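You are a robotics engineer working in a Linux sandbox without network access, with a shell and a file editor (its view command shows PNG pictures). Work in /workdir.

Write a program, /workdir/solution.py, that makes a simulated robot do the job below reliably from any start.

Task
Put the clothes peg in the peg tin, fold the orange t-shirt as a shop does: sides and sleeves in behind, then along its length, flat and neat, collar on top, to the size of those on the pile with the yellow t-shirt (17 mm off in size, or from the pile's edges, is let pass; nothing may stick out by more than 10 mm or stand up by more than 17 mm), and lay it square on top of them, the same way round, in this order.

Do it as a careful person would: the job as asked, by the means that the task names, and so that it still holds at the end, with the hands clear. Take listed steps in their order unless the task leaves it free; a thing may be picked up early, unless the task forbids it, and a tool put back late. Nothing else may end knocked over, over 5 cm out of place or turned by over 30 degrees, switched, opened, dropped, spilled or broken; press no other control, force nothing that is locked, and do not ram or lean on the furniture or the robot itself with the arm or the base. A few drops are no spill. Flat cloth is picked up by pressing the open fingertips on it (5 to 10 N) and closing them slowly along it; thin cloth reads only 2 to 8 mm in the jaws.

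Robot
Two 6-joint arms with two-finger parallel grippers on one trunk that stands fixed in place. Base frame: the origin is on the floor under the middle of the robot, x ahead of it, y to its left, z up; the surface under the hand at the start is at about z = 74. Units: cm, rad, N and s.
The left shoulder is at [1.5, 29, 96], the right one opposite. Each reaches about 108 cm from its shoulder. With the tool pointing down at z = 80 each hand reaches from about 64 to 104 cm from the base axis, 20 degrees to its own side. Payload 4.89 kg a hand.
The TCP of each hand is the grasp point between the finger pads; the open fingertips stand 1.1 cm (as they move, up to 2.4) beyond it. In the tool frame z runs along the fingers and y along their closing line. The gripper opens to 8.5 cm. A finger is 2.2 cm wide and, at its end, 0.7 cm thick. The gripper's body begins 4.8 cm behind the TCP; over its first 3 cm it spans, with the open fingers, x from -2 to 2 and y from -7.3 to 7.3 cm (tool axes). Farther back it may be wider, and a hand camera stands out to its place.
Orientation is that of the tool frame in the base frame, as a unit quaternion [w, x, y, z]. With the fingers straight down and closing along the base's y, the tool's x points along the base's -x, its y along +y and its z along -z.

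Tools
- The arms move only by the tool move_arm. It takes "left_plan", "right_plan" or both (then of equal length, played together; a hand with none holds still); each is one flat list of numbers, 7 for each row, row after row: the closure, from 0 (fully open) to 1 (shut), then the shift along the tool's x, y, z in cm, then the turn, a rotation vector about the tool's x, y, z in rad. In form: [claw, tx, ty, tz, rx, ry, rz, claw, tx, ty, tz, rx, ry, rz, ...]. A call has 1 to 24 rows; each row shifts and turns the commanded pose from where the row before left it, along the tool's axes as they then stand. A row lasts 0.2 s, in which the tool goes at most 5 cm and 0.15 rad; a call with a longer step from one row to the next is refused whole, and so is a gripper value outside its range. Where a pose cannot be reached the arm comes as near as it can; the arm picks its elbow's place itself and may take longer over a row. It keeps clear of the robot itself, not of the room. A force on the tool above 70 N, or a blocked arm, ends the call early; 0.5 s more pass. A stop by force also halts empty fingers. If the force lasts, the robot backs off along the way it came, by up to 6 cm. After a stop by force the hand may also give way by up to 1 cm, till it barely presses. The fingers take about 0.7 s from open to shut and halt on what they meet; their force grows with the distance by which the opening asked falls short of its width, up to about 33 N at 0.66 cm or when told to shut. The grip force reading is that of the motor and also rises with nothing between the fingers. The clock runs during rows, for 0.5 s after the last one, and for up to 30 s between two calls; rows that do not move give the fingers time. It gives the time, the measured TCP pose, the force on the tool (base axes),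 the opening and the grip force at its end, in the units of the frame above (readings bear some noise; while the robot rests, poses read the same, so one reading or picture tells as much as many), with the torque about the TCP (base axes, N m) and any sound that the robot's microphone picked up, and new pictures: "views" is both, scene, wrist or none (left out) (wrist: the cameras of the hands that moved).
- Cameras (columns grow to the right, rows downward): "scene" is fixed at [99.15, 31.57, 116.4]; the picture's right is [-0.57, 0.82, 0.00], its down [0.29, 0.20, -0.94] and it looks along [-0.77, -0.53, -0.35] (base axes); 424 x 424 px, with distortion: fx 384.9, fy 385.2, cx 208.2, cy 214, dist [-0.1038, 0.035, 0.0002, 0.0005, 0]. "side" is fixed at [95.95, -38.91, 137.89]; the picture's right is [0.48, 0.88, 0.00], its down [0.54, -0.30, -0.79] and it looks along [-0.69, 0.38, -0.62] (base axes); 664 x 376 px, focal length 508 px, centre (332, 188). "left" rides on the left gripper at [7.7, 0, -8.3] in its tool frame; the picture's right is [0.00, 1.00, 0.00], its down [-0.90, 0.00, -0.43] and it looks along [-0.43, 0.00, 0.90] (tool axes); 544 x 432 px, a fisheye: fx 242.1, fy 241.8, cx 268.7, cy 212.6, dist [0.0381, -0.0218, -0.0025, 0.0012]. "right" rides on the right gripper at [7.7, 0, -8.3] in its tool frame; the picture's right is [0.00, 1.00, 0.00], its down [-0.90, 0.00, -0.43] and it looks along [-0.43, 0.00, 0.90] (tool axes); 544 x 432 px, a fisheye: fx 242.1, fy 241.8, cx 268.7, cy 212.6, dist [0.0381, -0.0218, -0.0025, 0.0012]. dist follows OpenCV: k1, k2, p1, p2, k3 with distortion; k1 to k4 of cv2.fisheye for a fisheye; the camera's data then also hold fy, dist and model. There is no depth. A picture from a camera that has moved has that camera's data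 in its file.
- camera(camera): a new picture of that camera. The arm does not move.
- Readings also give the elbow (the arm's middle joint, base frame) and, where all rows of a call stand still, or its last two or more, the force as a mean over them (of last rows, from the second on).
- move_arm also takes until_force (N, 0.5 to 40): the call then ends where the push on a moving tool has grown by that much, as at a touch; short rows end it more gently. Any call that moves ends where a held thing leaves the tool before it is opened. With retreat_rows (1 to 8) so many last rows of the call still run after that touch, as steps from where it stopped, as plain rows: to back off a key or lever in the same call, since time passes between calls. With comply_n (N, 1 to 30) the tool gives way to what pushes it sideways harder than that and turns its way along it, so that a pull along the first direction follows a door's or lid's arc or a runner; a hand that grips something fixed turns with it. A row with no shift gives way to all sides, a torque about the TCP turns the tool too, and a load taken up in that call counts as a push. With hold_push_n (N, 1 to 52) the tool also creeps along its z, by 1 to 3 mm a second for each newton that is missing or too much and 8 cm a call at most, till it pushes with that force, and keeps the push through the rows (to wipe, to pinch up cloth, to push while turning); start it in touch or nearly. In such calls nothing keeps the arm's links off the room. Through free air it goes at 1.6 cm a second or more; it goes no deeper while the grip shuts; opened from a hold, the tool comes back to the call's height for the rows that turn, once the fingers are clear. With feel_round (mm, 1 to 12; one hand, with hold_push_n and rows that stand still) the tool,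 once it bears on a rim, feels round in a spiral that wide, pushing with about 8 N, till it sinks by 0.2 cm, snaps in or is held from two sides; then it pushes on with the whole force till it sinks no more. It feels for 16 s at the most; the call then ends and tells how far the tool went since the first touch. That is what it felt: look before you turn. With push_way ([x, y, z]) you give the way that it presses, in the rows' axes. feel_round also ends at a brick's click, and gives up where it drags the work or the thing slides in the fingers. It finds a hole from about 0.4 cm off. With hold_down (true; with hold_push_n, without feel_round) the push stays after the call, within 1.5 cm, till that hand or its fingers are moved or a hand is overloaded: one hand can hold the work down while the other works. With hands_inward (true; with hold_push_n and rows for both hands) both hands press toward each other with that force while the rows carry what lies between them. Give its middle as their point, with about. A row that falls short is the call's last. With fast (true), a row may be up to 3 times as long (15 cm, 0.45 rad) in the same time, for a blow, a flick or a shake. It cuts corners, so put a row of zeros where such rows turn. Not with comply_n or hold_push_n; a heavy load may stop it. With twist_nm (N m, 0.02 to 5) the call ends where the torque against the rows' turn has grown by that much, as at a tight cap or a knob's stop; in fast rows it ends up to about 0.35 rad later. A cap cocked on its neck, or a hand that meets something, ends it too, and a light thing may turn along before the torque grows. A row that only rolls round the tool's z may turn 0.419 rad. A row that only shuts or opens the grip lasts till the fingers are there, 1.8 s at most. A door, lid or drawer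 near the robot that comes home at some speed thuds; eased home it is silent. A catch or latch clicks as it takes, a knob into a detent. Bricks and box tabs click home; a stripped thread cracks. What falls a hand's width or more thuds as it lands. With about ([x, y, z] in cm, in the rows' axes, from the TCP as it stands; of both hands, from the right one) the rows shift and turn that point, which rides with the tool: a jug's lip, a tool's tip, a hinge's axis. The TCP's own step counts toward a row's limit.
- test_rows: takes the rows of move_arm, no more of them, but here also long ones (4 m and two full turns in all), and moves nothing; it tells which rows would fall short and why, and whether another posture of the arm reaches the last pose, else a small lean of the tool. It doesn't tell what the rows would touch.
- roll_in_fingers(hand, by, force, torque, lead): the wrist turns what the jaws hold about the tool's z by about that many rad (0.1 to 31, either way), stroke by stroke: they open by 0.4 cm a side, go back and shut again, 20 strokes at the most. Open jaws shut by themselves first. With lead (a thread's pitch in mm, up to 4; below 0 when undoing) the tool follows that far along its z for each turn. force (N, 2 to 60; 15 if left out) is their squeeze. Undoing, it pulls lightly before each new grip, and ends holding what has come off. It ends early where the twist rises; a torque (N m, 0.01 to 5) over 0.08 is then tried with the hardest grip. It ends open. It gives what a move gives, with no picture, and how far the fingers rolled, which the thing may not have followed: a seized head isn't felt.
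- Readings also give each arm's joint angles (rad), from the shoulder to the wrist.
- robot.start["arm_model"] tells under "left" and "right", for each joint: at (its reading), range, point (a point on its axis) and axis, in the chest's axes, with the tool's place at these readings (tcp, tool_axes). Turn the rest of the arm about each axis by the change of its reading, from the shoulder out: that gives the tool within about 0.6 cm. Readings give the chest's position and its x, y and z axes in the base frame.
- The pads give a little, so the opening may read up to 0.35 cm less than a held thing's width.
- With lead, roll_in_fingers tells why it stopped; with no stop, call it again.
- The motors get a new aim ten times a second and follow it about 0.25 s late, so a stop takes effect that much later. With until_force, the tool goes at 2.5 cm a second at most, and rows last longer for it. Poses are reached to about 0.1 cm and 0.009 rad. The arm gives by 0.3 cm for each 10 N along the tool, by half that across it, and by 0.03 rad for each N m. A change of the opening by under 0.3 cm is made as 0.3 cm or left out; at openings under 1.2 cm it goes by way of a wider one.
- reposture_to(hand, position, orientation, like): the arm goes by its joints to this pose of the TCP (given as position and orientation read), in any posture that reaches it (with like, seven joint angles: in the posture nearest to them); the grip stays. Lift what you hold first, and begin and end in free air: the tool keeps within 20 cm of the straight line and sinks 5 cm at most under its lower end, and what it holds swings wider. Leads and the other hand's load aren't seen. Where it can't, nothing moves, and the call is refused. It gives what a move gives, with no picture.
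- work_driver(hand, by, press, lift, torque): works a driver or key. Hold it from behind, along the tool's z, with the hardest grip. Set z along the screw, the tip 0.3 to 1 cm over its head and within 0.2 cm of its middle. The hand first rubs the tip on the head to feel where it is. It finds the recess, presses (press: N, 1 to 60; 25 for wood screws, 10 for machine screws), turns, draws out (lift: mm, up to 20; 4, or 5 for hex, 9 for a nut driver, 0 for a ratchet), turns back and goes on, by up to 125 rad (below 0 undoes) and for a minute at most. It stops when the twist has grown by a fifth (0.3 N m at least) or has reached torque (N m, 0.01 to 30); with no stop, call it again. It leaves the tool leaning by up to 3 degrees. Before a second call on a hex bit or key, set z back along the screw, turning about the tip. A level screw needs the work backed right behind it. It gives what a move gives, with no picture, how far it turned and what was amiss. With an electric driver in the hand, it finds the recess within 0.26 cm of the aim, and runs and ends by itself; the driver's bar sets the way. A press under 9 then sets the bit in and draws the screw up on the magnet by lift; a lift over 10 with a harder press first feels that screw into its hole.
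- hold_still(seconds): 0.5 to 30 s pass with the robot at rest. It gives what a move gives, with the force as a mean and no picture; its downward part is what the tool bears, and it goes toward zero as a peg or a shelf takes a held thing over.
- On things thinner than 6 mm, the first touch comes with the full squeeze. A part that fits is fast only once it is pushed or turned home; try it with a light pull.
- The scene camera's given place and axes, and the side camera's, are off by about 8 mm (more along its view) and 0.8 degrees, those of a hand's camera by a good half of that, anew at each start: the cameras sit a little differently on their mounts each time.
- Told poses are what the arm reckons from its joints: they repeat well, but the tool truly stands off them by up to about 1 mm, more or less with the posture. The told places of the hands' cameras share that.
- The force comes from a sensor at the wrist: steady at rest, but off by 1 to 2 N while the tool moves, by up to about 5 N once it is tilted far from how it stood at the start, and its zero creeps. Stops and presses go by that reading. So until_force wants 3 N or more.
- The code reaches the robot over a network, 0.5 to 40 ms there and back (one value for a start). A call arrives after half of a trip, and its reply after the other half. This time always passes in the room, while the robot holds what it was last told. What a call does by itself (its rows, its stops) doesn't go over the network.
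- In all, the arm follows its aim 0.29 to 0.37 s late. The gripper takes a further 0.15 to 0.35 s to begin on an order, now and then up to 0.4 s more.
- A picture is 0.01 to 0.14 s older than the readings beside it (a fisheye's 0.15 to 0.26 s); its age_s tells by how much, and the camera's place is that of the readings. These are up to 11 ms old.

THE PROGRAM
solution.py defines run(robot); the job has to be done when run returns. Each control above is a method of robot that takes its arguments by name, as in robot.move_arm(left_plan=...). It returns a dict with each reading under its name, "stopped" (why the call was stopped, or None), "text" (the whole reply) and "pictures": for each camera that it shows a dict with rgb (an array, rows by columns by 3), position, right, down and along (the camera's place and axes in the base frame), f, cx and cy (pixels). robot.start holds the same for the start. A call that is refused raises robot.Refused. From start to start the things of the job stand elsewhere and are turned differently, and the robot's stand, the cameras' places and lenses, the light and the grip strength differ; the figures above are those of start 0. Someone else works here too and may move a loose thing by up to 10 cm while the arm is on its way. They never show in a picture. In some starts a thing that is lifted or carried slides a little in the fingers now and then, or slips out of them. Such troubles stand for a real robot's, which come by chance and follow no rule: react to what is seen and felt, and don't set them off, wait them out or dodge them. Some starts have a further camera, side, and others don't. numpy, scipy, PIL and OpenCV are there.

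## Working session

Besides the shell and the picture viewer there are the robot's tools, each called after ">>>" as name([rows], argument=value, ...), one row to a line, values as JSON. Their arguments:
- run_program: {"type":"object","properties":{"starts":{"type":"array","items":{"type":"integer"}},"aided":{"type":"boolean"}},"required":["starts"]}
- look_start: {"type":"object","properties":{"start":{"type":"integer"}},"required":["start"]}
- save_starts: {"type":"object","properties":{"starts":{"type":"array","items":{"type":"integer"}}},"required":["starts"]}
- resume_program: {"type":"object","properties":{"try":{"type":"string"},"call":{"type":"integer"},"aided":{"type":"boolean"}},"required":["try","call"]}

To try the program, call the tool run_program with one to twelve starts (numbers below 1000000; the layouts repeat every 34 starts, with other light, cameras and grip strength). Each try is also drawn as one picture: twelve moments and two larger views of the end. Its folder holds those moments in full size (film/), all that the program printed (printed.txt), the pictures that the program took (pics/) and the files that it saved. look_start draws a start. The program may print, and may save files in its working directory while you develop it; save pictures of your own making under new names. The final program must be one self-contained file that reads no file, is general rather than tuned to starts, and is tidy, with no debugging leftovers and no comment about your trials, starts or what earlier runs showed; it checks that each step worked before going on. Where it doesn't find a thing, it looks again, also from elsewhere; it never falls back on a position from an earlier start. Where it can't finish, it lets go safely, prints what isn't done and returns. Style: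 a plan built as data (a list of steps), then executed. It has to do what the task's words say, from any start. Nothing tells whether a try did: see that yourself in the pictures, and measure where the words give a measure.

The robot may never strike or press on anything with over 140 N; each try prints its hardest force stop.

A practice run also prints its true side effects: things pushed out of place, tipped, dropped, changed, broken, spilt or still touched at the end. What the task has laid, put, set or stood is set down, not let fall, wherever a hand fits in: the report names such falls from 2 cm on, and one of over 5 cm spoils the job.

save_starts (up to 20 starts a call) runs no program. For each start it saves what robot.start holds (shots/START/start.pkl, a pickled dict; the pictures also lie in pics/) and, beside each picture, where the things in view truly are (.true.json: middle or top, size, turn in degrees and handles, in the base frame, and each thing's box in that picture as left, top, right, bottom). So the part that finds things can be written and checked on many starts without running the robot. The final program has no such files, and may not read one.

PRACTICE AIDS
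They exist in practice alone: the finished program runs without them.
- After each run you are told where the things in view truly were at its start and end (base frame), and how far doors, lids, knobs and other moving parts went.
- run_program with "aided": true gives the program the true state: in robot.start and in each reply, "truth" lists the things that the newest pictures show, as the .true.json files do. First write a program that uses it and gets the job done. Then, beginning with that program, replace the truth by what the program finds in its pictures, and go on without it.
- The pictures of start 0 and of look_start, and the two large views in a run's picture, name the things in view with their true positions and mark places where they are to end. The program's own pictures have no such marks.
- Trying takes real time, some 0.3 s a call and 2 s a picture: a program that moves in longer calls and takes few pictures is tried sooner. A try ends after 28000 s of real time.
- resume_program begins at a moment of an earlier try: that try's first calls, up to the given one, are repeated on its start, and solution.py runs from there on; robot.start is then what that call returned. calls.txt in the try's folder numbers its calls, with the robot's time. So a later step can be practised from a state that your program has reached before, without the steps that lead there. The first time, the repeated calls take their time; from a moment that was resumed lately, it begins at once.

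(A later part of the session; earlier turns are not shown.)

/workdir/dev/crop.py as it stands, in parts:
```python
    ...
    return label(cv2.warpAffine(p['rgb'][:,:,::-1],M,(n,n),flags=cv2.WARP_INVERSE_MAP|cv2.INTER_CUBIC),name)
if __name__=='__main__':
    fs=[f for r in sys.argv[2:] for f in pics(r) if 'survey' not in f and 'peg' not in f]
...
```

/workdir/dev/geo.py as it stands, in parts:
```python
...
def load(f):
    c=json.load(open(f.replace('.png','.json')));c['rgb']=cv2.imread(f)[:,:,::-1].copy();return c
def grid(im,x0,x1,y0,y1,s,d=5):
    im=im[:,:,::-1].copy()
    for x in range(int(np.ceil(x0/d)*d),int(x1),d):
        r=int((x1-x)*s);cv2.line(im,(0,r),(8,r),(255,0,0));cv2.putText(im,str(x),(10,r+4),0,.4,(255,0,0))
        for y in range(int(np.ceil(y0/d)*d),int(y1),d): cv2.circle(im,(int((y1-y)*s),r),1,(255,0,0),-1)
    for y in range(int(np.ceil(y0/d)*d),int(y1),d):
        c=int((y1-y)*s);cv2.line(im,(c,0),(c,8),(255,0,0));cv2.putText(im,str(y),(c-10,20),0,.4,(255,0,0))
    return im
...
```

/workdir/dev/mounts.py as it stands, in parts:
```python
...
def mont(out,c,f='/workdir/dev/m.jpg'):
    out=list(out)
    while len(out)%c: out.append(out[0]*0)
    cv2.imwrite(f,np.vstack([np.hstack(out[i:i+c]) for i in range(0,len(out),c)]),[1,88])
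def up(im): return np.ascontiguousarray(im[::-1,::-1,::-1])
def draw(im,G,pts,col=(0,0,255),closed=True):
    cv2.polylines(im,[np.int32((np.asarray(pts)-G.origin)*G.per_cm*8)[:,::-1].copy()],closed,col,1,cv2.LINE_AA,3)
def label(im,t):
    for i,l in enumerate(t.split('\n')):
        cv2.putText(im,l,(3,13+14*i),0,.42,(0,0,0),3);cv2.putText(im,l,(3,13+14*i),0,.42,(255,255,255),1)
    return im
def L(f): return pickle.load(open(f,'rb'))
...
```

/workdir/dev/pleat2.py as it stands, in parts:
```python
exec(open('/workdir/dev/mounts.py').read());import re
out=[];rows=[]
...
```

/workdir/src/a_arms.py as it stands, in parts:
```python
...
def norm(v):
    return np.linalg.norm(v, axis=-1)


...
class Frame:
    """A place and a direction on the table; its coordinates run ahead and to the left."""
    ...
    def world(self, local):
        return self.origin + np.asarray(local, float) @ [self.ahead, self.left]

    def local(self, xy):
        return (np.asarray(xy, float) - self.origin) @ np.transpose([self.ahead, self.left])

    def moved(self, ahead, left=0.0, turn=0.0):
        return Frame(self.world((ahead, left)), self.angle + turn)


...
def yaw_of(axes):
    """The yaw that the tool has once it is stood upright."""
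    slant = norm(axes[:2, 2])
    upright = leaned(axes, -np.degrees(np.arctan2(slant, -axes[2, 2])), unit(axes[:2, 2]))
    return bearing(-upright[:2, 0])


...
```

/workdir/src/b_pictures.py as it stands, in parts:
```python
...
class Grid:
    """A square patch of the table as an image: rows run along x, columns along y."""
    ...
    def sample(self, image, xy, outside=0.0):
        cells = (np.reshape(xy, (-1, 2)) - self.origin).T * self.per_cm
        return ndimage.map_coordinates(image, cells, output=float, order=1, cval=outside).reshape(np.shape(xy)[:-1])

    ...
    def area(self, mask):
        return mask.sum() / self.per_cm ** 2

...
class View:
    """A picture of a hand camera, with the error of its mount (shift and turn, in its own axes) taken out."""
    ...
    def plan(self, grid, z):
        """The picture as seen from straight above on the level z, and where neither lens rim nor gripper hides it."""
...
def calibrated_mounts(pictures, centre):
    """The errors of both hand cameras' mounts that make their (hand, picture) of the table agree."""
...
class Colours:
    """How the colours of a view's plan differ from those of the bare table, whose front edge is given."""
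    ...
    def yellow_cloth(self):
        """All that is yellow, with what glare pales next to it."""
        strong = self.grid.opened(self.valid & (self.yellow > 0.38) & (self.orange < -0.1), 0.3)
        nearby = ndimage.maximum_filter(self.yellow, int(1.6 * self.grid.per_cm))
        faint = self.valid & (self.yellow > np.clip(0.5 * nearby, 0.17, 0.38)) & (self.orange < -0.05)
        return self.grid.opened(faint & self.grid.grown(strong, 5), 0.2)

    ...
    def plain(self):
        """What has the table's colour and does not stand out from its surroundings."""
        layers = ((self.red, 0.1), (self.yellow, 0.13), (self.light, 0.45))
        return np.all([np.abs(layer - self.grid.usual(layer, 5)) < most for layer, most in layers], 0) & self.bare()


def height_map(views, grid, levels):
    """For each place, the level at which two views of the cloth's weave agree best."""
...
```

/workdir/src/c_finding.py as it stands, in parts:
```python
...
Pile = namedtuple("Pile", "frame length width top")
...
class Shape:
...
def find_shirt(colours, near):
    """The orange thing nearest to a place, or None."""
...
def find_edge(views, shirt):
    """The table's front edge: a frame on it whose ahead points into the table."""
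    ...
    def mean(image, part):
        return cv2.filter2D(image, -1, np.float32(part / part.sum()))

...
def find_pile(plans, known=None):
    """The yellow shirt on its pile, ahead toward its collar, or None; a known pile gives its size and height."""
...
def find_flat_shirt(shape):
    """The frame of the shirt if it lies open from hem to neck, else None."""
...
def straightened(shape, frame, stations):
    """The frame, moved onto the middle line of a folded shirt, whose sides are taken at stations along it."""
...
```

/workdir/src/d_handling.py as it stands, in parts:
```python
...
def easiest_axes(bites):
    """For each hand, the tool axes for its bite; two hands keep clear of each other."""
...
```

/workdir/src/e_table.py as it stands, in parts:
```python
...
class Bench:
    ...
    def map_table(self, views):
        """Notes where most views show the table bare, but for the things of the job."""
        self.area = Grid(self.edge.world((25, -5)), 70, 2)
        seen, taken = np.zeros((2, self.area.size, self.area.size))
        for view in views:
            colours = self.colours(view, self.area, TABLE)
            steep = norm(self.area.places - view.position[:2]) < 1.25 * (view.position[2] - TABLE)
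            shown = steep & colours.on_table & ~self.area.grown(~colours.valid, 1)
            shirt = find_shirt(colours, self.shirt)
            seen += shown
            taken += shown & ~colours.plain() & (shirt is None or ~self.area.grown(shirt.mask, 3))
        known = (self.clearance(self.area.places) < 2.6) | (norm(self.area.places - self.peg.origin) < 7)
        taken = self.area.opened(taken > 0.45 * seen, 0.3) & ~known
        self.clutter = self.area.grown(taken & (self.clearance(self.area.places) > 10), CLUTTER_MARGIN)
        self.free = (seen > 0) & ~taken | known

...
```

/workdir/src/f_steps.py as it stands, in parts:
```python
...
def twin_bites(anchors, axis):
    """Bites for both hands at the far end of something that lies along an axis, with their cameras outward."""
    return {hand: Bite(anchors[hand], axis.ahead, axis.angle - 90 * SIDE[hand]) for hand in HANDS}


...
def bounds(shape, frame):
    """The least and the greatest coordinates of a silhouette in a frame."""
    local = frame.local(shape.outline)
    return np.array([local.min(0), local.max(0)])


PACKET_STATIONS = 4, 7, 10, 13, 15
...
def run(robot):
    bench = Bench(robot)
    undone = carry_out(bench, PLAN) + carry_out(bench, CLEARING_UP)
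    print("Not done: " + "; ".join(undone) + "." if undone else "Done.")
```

View /workdir/runs/057_start906/film.png

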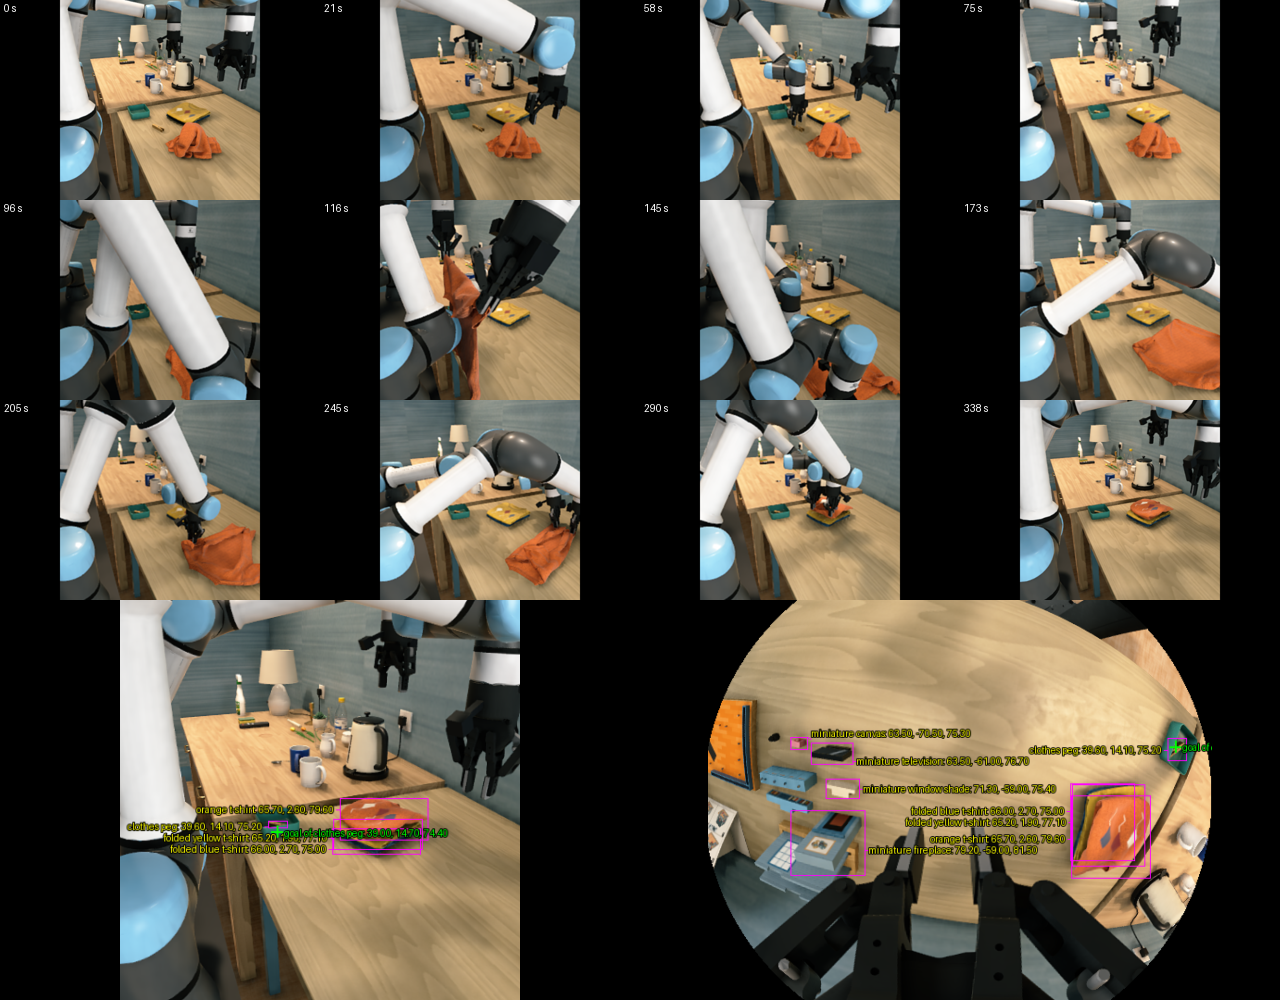

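```bash
cd /workdir; cat > dev/plain.py <<'E'
# plain.py BATCH [starts]: measure the final packets of plain runs
exec(open('/workdir/dev/mounts.py').read())
import os
from multiprocessing import Pool
def seq(run): return sorted(glob.glob(f'/workdir/runs/{run}/pics/*_left.png')+glob.glob(f'/workdir/runs/{run}/pics/*_right.png'))[2:]
def hand(f): return 'left' if f.endswith('left.png') else 'right'
def setup(run):
    c=f'/workdir/dev/cache_{run}.pk'
    if os.path.exists(c):
        M,e,p=L(c);return M,Frame(*e),Pile(Frame(*p[0]),*p[1:])
    fs=seq(run);ps=[(hand(f),load(f)) for f in fs[2:8]]
    centre=np.mean([np.array(p['position'][:2]) for h,p in ps],0)+(3,0)
    e0=Frame(centre-(22,0),0)
    M=calibrated_mounts(ps,centre);V=[View(p,M[h]) for h,p in ps]
    sh=find_shirt(Colours(V[3],e0,Grid(centre,60,2),77),centre).centre
    M=calibrated_mounts(ps,sh);V=[View(p,M[h]) for h,p in ps]
    e=find_edge(V,sh);g=Grid(e.world((25,15)),42,4)
    p=find_pile([Colours(v,e,g,77.4) for v in V[:4]])
    pickle.dump((M,(e.origin,e.angle),((p.frame.origin,p.frame.angle),*p[1:])),open(c,'wb'))
    return M,e,p
def one(run):
    M,e,p=setup(run);fs=seq(run)
    V=lambda f:View(load(f),M[hand(f)])
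    # last bare view of the pile from 42 up
    for f in fs[::-1]:
        v=V(f)
        if abs(v.position[2]-116)<1.5:
            c=Colours(v,e,Grid(p.frame.origin,32,6),p.top-.8)
            if c.grid.area(c.yellow_cloth())>230:
                q=find_pile([c],p)
                if q: p=q;break
    lows=[f for f in fs[-14:] if abs(V(f).position[2]-105)<1.2][-2:]
    hi=[f for f in fs[-14:] if V(f).position[2]>118 and f>lows[-1]][0]
    F=p.frame;G=Grid((0,0),16,12);xy=G.places.copy();G.places=F.world(xy)
    im=V(hi).plan(G,79.4)[0].copy()
    c=Colours(V(hi),e,Grid(F.origin,25,8),79.4);s=find_shirt(c,F.origin);loc=F.local(s.outline)
    draw(im,G,np.array([(1,1),(1,-1),(-1,-1),(-1,1)])*(11.45,9.45),(0,0,255))
    b=np.array([loc.min(0),loc.max(0)])
    g=Grid(F.origin,17,8);vs=[V(f) for f in lows]
    s2=find_shirt(Colours(vs[0],e,g,80.2),F.origin)
    H=height_map(vs,g,78.2+np.arange(0,6.5,.1))*(s2.depths>.6);H=ndimage.grey_opening(H,8)
    ins=(s2.depths>1.2)&(norm(g.places-F.world((11,0)))>5.5)
    hm=g.sample(np.where(s2.depths>.6,H,78),G.places,78)
    hm=cv2.applyColorMap(np.uint8(np.clip((hm-78.5)/4.5,0,1)*255),cv2.COLORMAP_JET)[:,:,::-1].copy()
    im2=vs[0].plan(G,79.8)[0].copy();draw(im2,G,np.array([(1,1),(1,-1),(-1,-1),(-1,1)])*(11.45,9.45),(0,0,255))
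    t=f"{run[-3:]} size {b[1,0]-b[0,0]:.1f}x{b[1,1]-b[0,1]:.1f} out: collar {b[1,0]-11.45:+.1f} fold {-b[0,0]-11.45:+.1f}\nL {b[1,1]-9.45:+.1f} R {-b[0,1]-9.45:+.1f} z med {np.median(H[ins]):.1f} p99 {np.percentile(H[ins],99):.1f}"
    print(t.replace('\n',' '),'| pile',F.origin,round(F.angle),np.round(p[1:],1),flush=True)
    w=30
    return label(up(im[:,w:-w]),t),cv2.resize(up(hm[:,w:-w]),None,fx=1,fy=1)
def safe(r):
    try: return one(r)
    except Exception as x: print(r,'error',repr(x));return None
if __name__=='__main__':
    runs=[os.path.basename(r) for r in sorted(glob.glob(f'/workdir/runs/{sys.argv[1]}_start*'))]
    runs=[r for r in runs if (r[-3:] in sys.argv[2:] if sys.argv[2:] else 'Done.' in open(f'/workdir/runs/{r}/printed.txt').read())]
    with Pool(4) as pool: o=[x for x in pool.map(safe,runs) if x]
    mont([a for a,b in o],min(5,len(o)));mont([cv2.resize(b,None,fx=.6,fy=.6) for a,b in o],min(5,len(o)),'/workdir/dev/h.jpg')
E
nproc; time python dev/plain.py 057
```

```text
2
903 size 23.4x19.2 out: collar +1.0 fold -0.6 L +0.7 R -0.4 z med 80.9 p99 81.4 | pile [81.55 -2.37] -9 [21.8 18.  77.9]
901 size 23.2x18.8 out: collar -0.3 fold +0.6 L -0.1 R +0.0 z med 80.8 p99 81.3 | pile [74.29  2.21] 1 [21.9 18.  77.9]
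900 size 22.5x20.2 out: collar -0.3 fold -0.2 L -0.0 R +1.4 z med 80.1 p99 80.7 | pile [87.32 -0.2 ] -12 [21.7 17.9 77.7]
902 size 22.3x19.4 out: collar -0.1 fold -0.5 L +0.6 R -0.1 z med 80.8 p99 84.2 | pile [71.48  8.98] 12 [21.8 17.9 77.9]
906 size 23.9x20.5 out: collar +1.4 fold -0.3 L +1.0 R +0.5 z med 81.0 p99 81.6 | pile [65.43  2.01] 24 [21.8 17.9 77.9]
908 size 23.1x19.5 out: collar -0.5 fold +0.7 L +0.1 R +0.5 z med 80.8 p99 83.4 | pile [65.3   8.66] -10 [21.6 18.1 77.9]
909 size 23.3x21.0 out: collar +0.6 fold -0.3 L +0.7 R +1.4 z med 80.4 p99 81.1 | pile [84.69 29.98] -20 [21.8 18.1 77.9]
907 size 23.8x19.9 out: collar -0.2 fold +1.1 L -0.1 R +1.1 z med 80.8 p99 84.5 | pile [59.35  2.13] 12 [21.7 17.9 77.9]
911 size 22.7x19.6 out: collar +0.7 fold -0.8 L +0.4 R +0.3 z med 81.3 p99 83.1 | pile [62.74  5.38] 8 [21.8 18.3 78. ]
910 size 22.1x19.4 out: collar -0.6 fold -0.1 L -0.4 R +0.9 z med 80.8 p99 82.6 | pile [88.31 15.89] -3 [21.6 17.8 77.7]
real	1m9.603s
user	2m15.552s
sys	0m1.474s
```

View /workdir/dev/m.jpg

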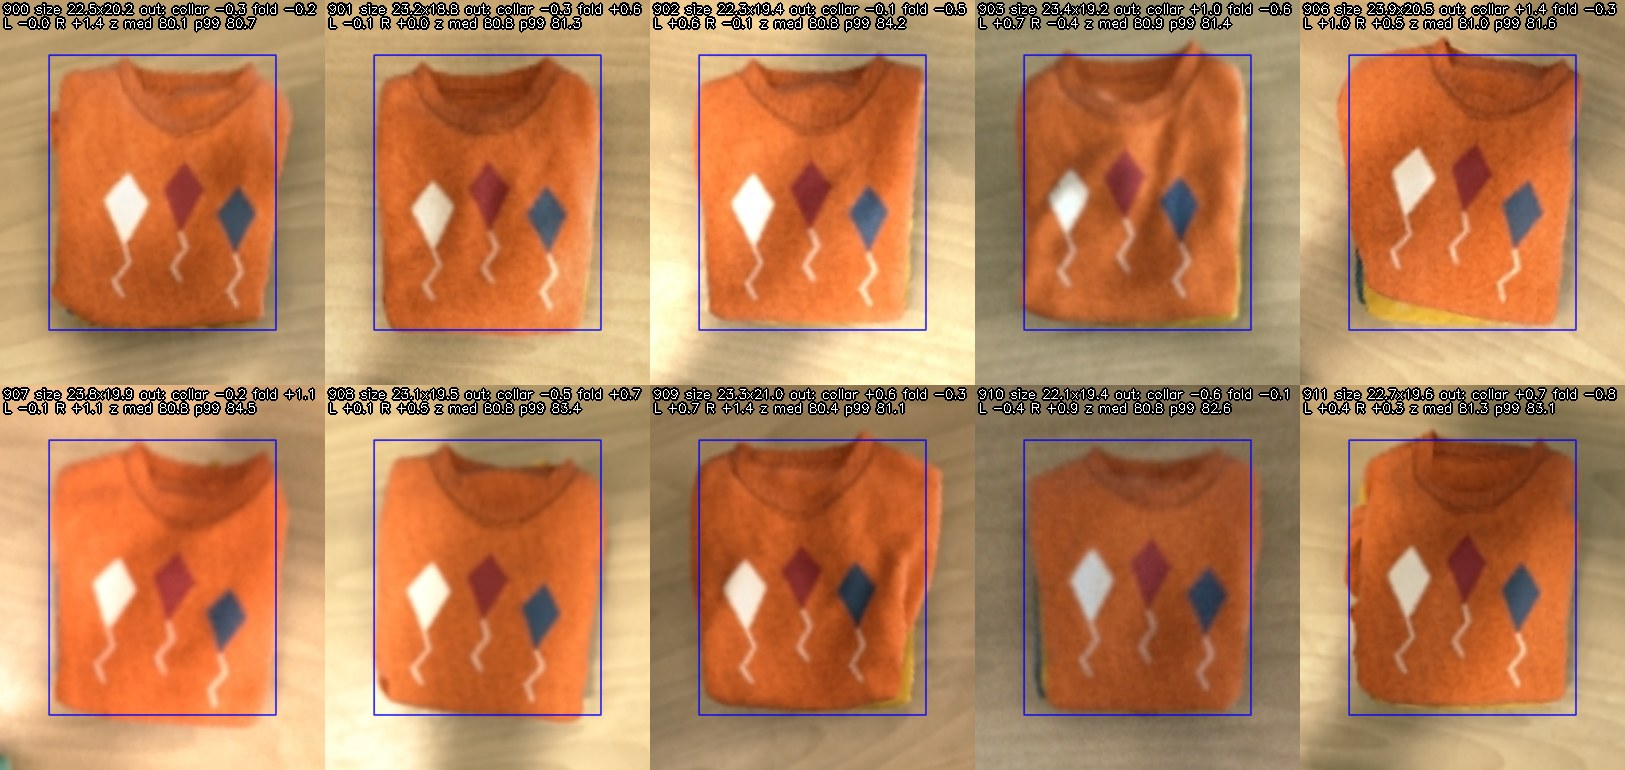

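View /workdir/dev/h.jpg

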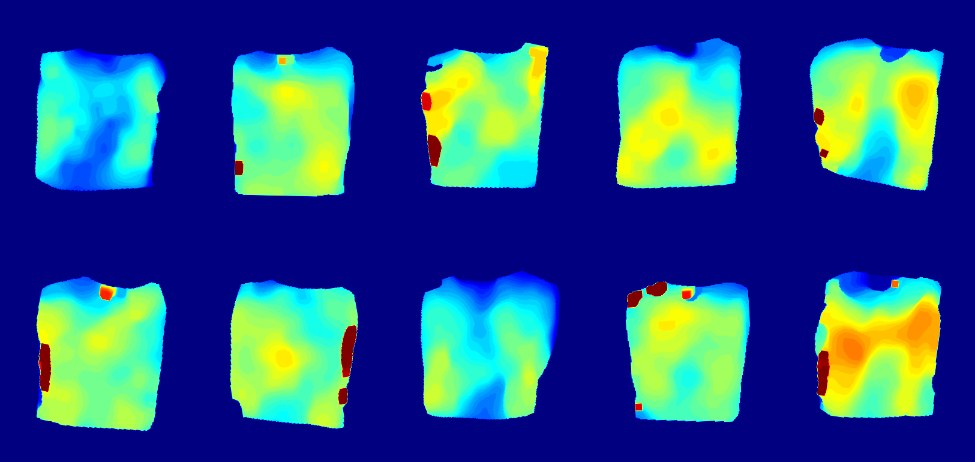

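```bash
cd /workdir; cat > dev/steps.py <<'E'
# steps.py BATCH starts...: the states from the flat shirt on, in the shirt's frame
exec(open('/workdir/dev/plain.py').read().split("def one")[0])
def row(run,n=6):
    M,e,p=setup(run);fs=seq(run);V=lambda f:View(load(f),M[hand(f)])
    hs=[f for f in fs[8:] if V(f).position[2]>121 and hand(f)=='right'];out=[];axis=None
    for i,f in enumerate(hs):
        v=V(f);near=v.position[:2]+(7,0)
        s=find_shirt(Colours(v,e,Grid(near,40,5),74.4),near)
        a=s and find_flat_shirt(s)
        if a is not None and not s.face_up:
            # only the last of consecutive flat states
            axis=a;first=i
        elif axis is not None: break
    for f in hs[first:first+n]:
        G=Grid((0,0),27,6);G.places=axis.moved(20).world(G.places.copy())
        im=V(f).plan(G,74.9)[0].copy()
        for y in(-9,0,9): draw(im,G,[(-26,y),(26,y)],(0,0,255),False)
        draw(im,G,[(-20,-12),(-20,12)],(0,0,255),False)
        out.append(label(up(im[:,10:-10]),run[-3:]+' '+os.path.basename(f)[:3]+f' {axis.origin.round()} {axis.angle:.0f}'))
    while len(out)<n: out.append(out[0]*0)
    return out
if __name__=='__main__':
    with Pool(2) as pool: o=pool.map(row,[f'{sys.argv[1]}_start{s}' for s in sys.argv[2:]])
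    mont(sum(o,[]),6)
E
time python dev/steps.py 057 900 906 907 909; for s in 904 905; do cat runs/057_start$s/printed.txt; done
```

```text
Could not fold the shirt along its length: the left hand cannot pinch at [ 94. -19.].
Could not spread the shirt face down: the shirt does not get flat.
Could not spread the shirt face down: the shirt does not get flat.
Not done: spread the shirt face down; fold the right side in; fold the left side in; fold the left sleeve in; fold the right sleeve in; fold the shirt along its length; bring the pile within reach; lay the shirt on the pile; have the shirt lie flat and square.
Could not fold the shirt along its length: the result is not as it should be.
Could not spread the shirt face down: the shirt does not get flat.
Could not spread the shirt face down: the shirt does not get flat.
Not done: spread the shirt face down; fold the right side in; fold the left side in; fold the left sleeve in; fold the right sleeve in; fold the shirt along its length; bring the pile within reach; lay the shirt on the pile; have the shirt lie flat and square.
real	0m3.998s
user	0m7.058s
sys	0m0.316s
```

View /workdir/dev/m.jpg

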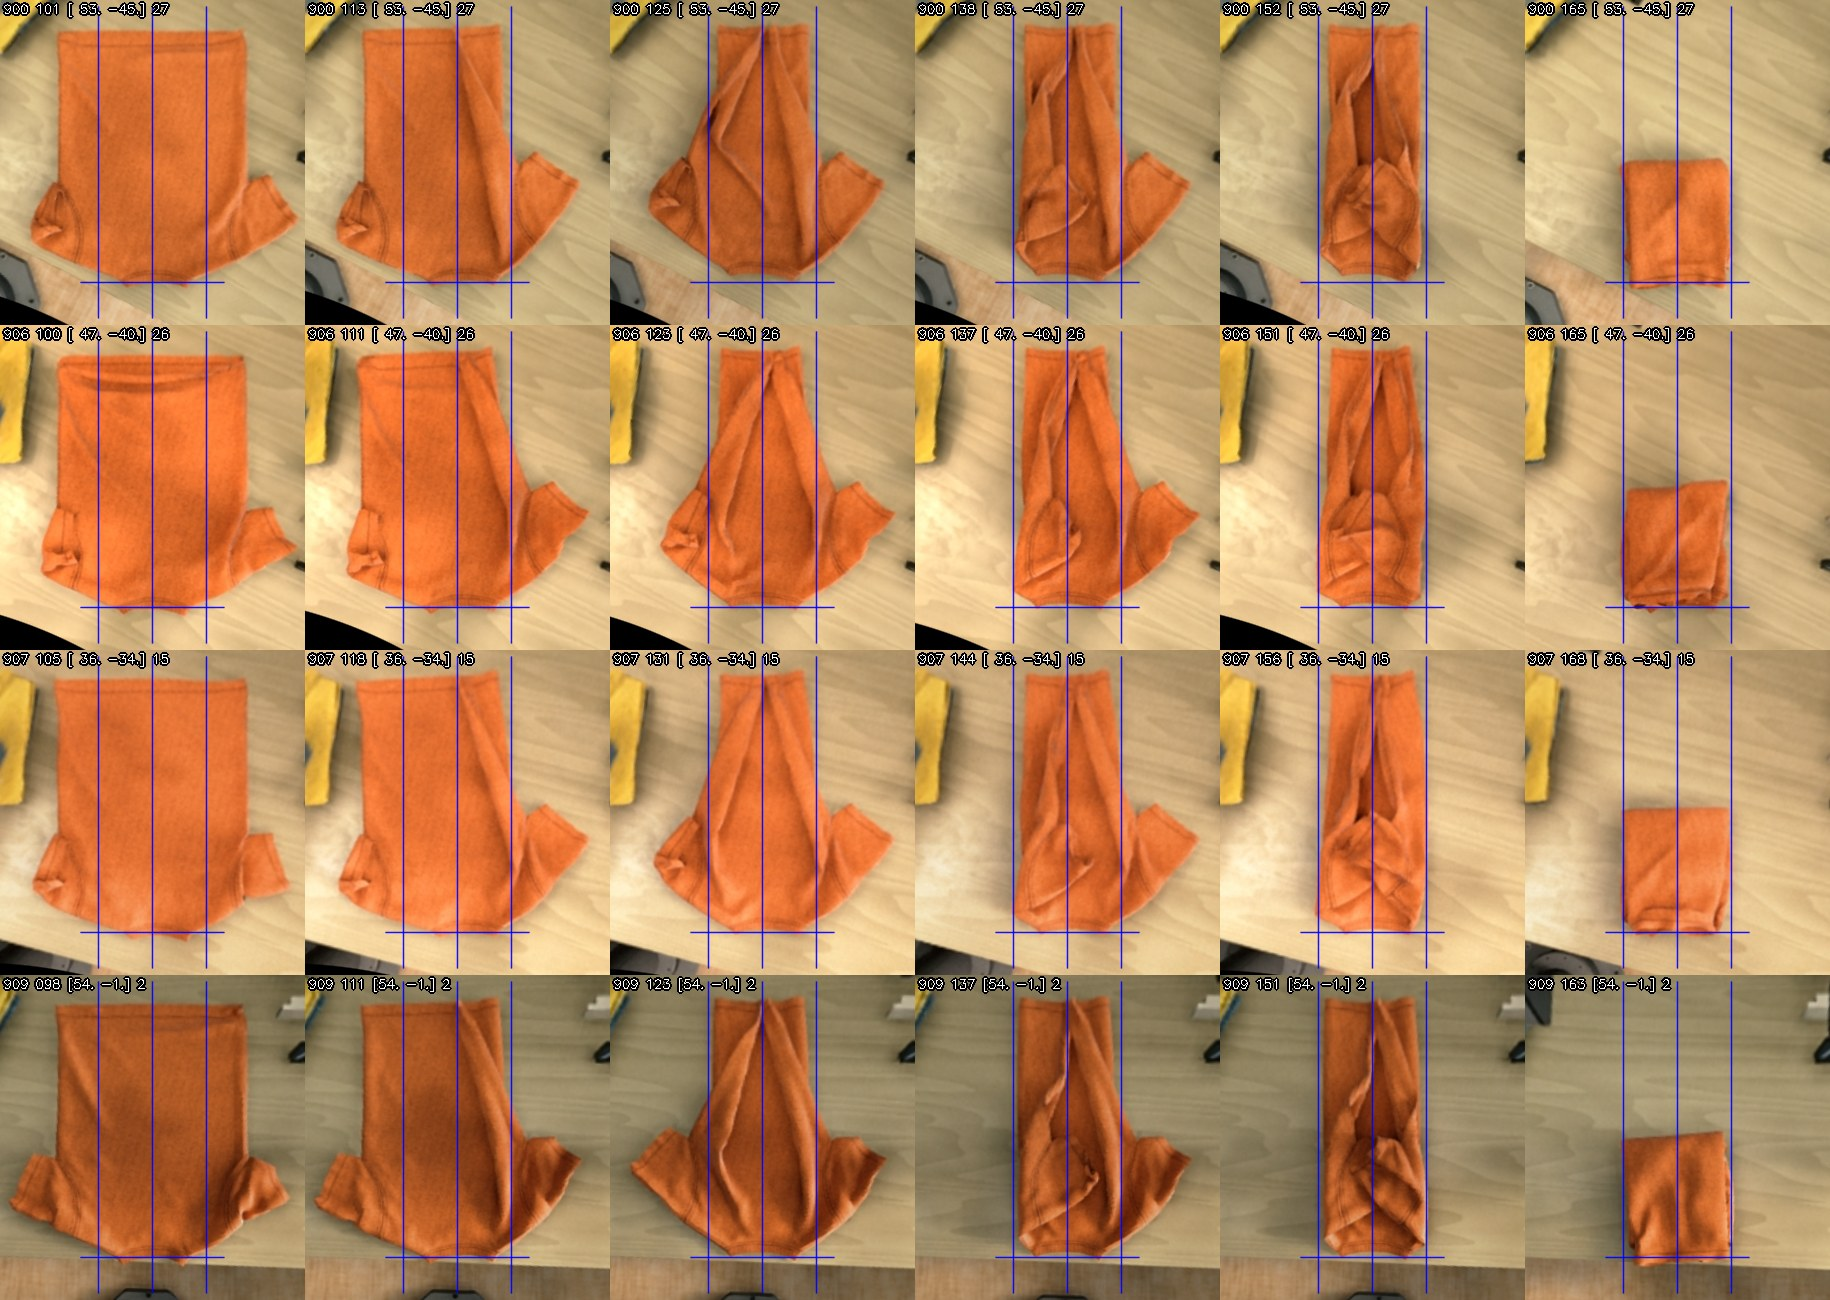

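```bash
cd /workdir; python dev/steps.py 057 904 905 902 910; python - <<'E'
exec(open('/workdir/dev/plain.py').read().split("def one")[0])
for run in ('057_start904','057_start905'):
    M,e,p=setup(run);fs=seq(run);V=lambda f:View(load(f),M[hand(f)])
    hs=[f for f in fs[8:] if V(f).position[2]>121 and hand(f)=='right'];o=[]
    for f in hs:
        v=V(f);G=Grid(v.position[:2]+(7,0),36,3)
        o.append(label(up(v.plan(G,74.5)[0]),run[-3:]+' '+os.path.basename(f)[:3]))
    mont(o,8,f'/workdir/dev/{run[-3:]}.jpg');print(run,e.origin,e.angle,p.frame.origin,len(o))
E
```

```text
057_start904 [ 62.94 -30.24] 0.0 [103.3   -7.83] 12
057_start905 [ 27.81 -33.26] 0.0 [67.75 -7.02] 14
```

View /workdir/dev/m.jpg

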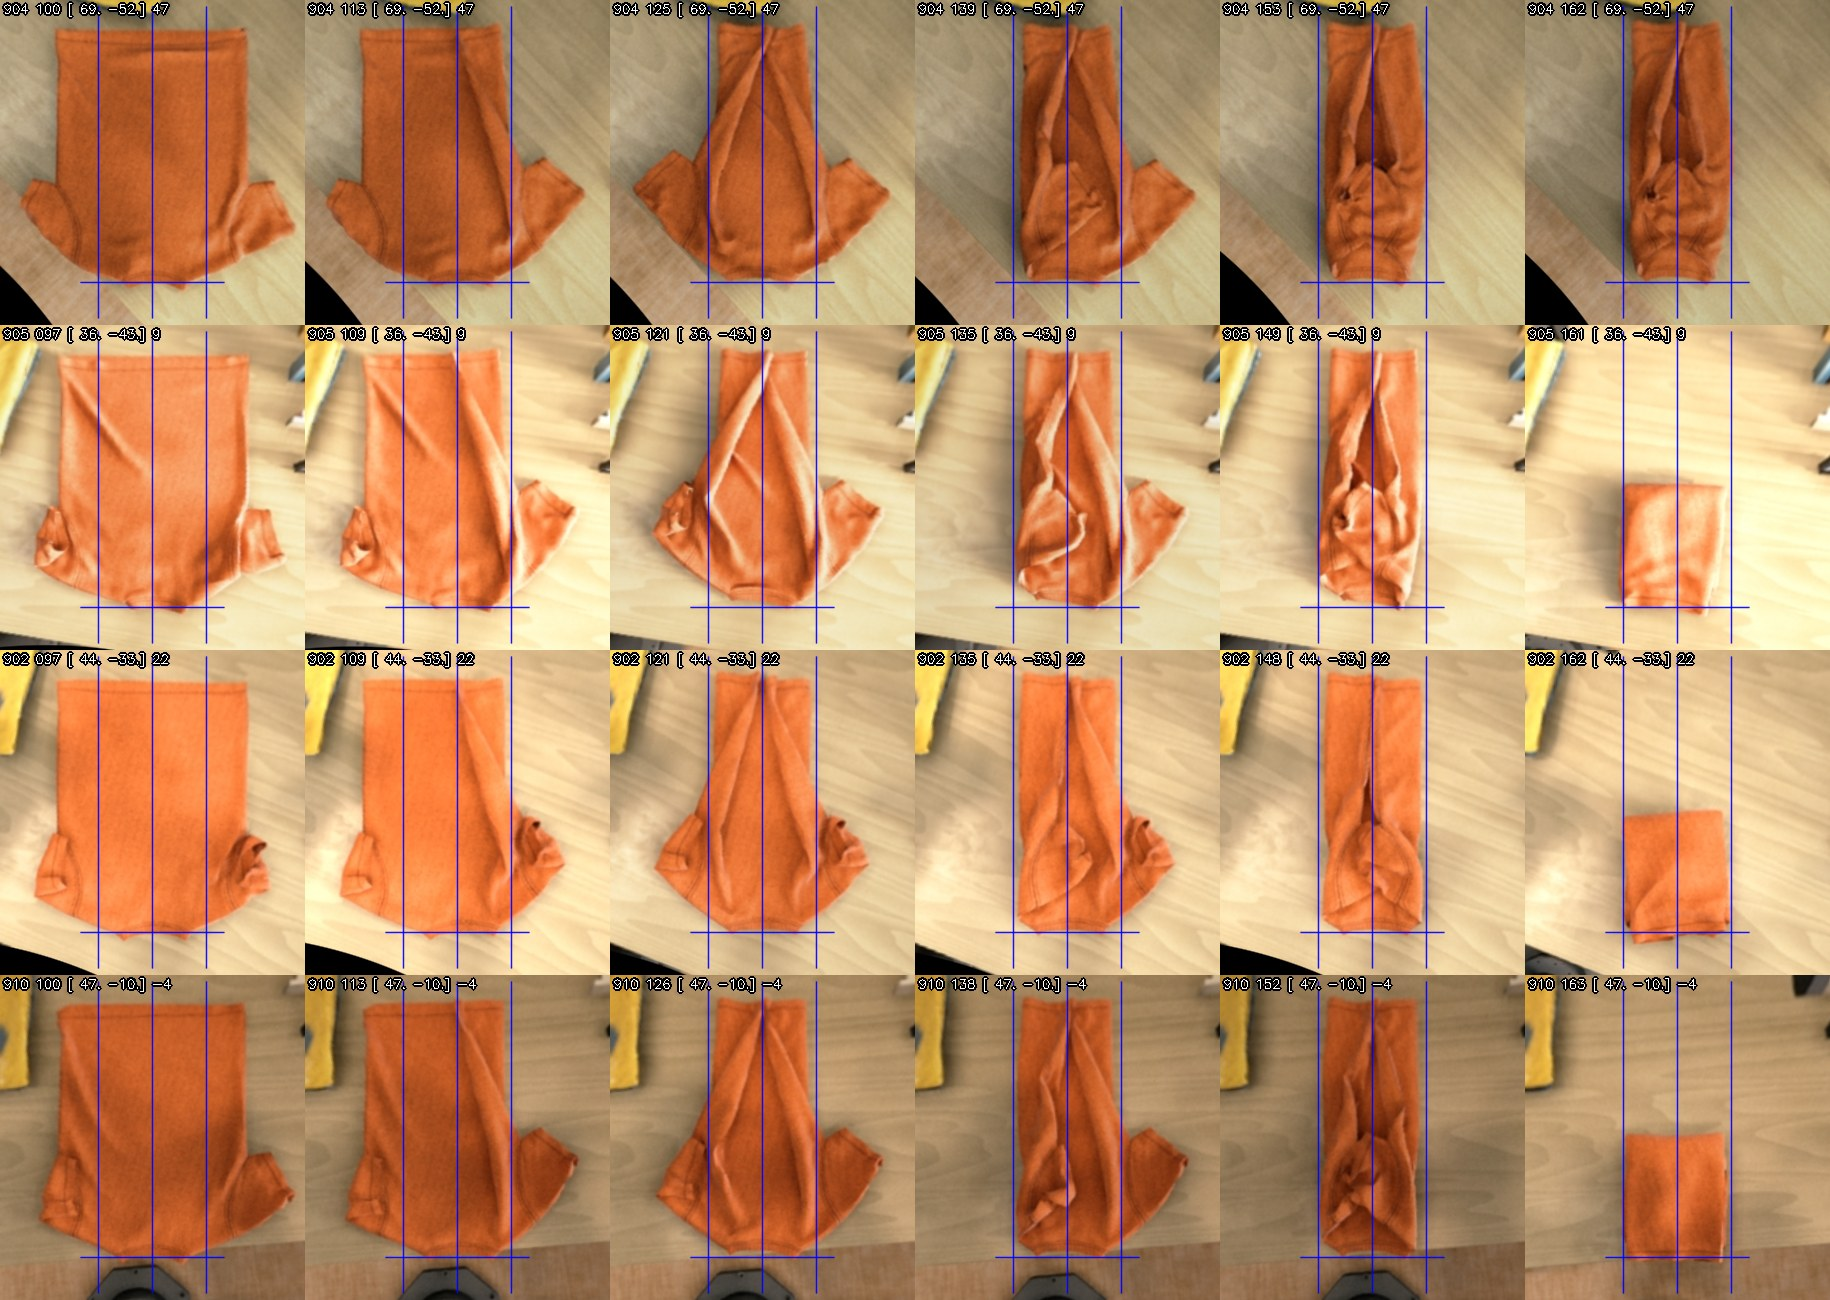

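View /workdir/dev/904.jpg

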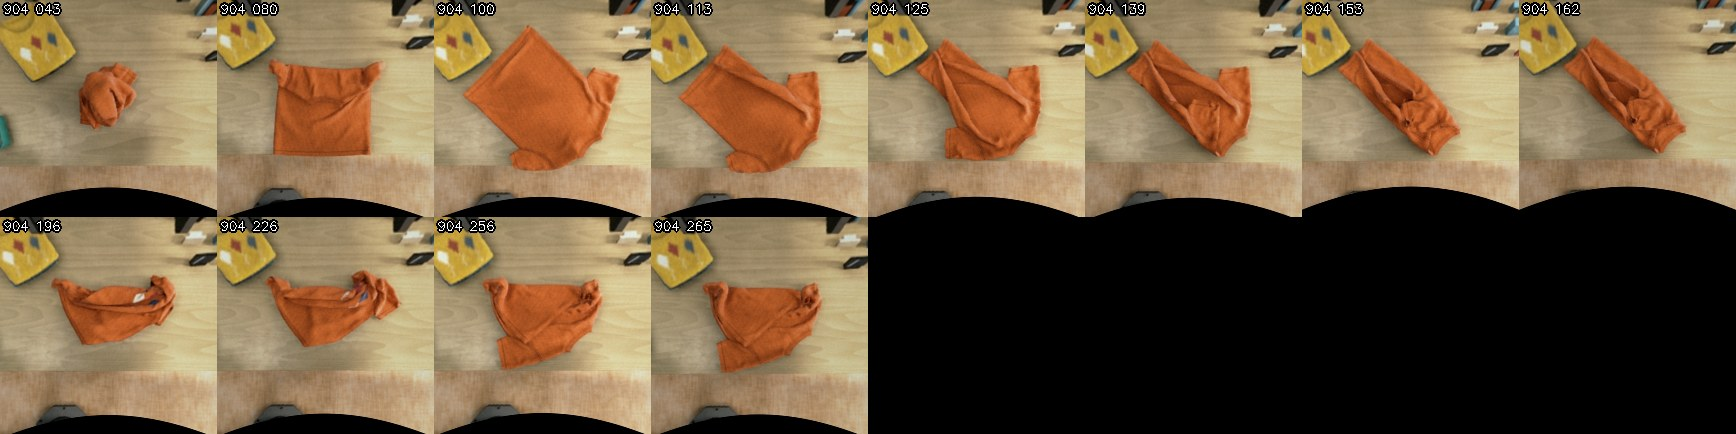

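View /workdir/dev/905.jpg

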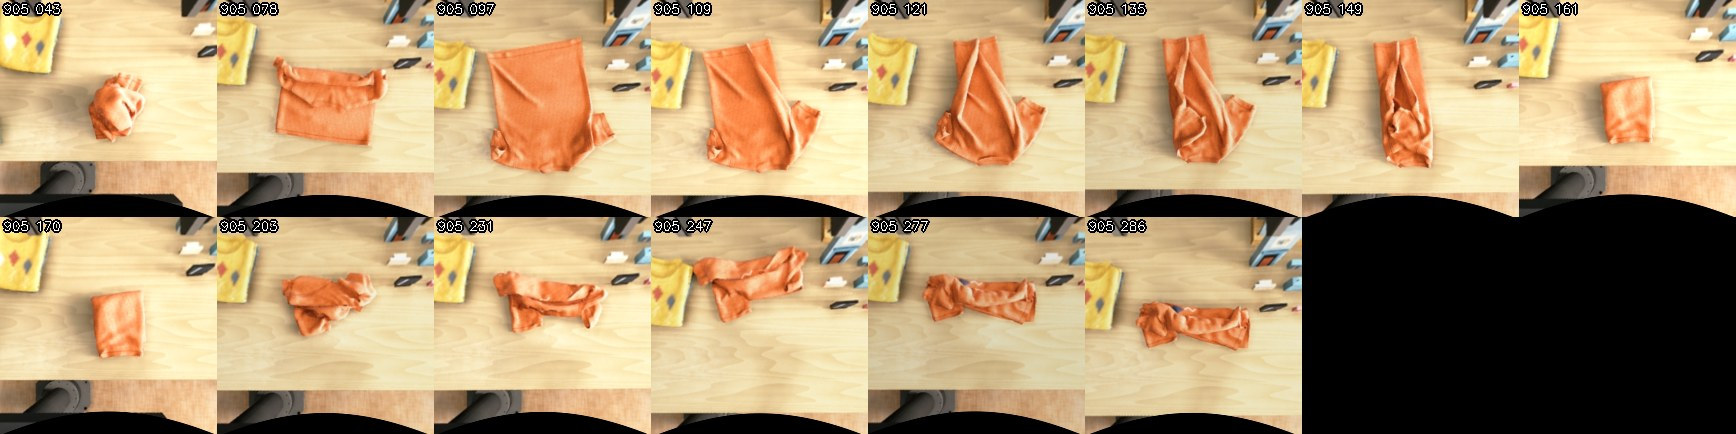

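```bash
cd /workdir; python - <<'E'
exec(open('/workdir/dev/plain.py').read().split("def one")[0])
run='057_start905'
M,e,p=setup(run);V=lambda n:View(load(f'/workdir/runs/{run}/pics/{n}_right.png'),M['right'])
o=[]
for n in ('097','121','149','161','170'):
    v=V(n);G=Grid(v.position[:2]+(7,0),30,5);c=Colours(v,e,G,75.1);s=find_shirt(c,v.position[:2]+(7,0))
    im=v.plan(G,75.1)[0].copy();draw(im,G,s.outline);o.append(up(im))
    o.append(cv2.applyColorMap(np.uint8(np.clip(c.orange/0.5,0,1)*255),cv2.COLORMAP_JET)[::-1,::-1].copy())
    print(n,np.ptp(bounds(s,Frame((36,-43),9)),axis=0),bounds(s,Frame((36,-43),9)).ravel())
    try:
        a=straightened(s,Frame((36,-43),9),PACKET_STATIONS);print(a.origin,a.angle,np.ptp(bounds(s,a),axis=0))
    except Exception as x: print(x)
print(p)
mont(o[::2]+o[1::2],5)
# 904 reach
axis=Frame((69,-52),47)
for st in (41,40.5,40,39,38,37):
  for aside in (5.3,4.6):
    pt=axis.world((st,aside));b=twin_bites({'left':pt,'right':axis.world((st,-aside))},axis)
    try: ax=easiest_axes(b);print(st,aside,pt,'ok',[np.round(a[:,2],2) for a in ax.values()],[round(yaw_of(a)) for a in ax.values()])
    except Trouble as t: print(st,aside,pt,t)
E
```

```text
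097 [43.26 42.65] [ -0.77 -21.8   42.49  20.85]
[ 36.12 -33.51] -35.21567790372512 [49.89 49.84]
121 [43.19 37.71] [  0.01 -19.52  43.2   18.19]
[ 35.8  -41.26] 1.7894661291989564 [42.73 36.89]
149 [43.41 17.49] [-0.16 -8.04 43.25  9.45]
[ 35.61 -40.56] 2.5309260344974405 [43.17 17.82]
161 [23.26 24.28] [-1.06 -7.49 22.21 16.79]
[ 35.3  -38.55] 10.33042443677516 [23.47 24.33]
170 [22.16 19.37] [-1.06 -7.65 21.11 11.72]
[ 35.48 -39.49] -0.6531441844206256 [22.55 17.65]
Pile(frame=<__main__.Frame object at 0x7f84b2224410>, length=np.float64(21.875764401264686), width=np.float64(17.4), top=np.float64(77.90887237928304))
41 5.3 [ 93.09 -18.4 ] the left hand cannot pinch at [ 93. -18.]
41 4.6 [ 93.6  -18.88] the left hand cannot pinch at [ 94. -19.]
40.5 5.3 [ 92.74 -18.77] the left hand cannot pinch at [ 93. -19.]
40.5 4.6 [ 93.26 -19.24] the left hand cannot pinch at [ 93. -19.]
40 5.3 [ 92.4  -19.13] the left hand cannot pinch at [ 92. -19.]
40 4.6 [ 92.92 -19.61] the left hand cannot pinch at [ 93. -20.]
39 5.3 [ 91.72 -19.86] the left hand cannot pinch at [ 92. -20.]
39 4.6 [ 92.23 -20.34] the left hand cannot pinch at [ 92. -20.]
38 5.3 [ 91.04 -20.59] ok [array([ 0.53, -0.37, -0.77]), array([ 0.23, -0.16, -0.96])] [-35, 145]
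38 4.6 [ 91.55 -21.07] the left hand cannot pinch at [ 92. -21.]
37 5.3 [ 90.36 -21.33] ok [array([ 0.47, -0.44, -0.77]), array([ 0.2 , -0.19, -0.96])] [-43, 137]
37 4.6 [ 90.87 -21.8 ] the left hand cannot pinch at [ 91. -22.]
```

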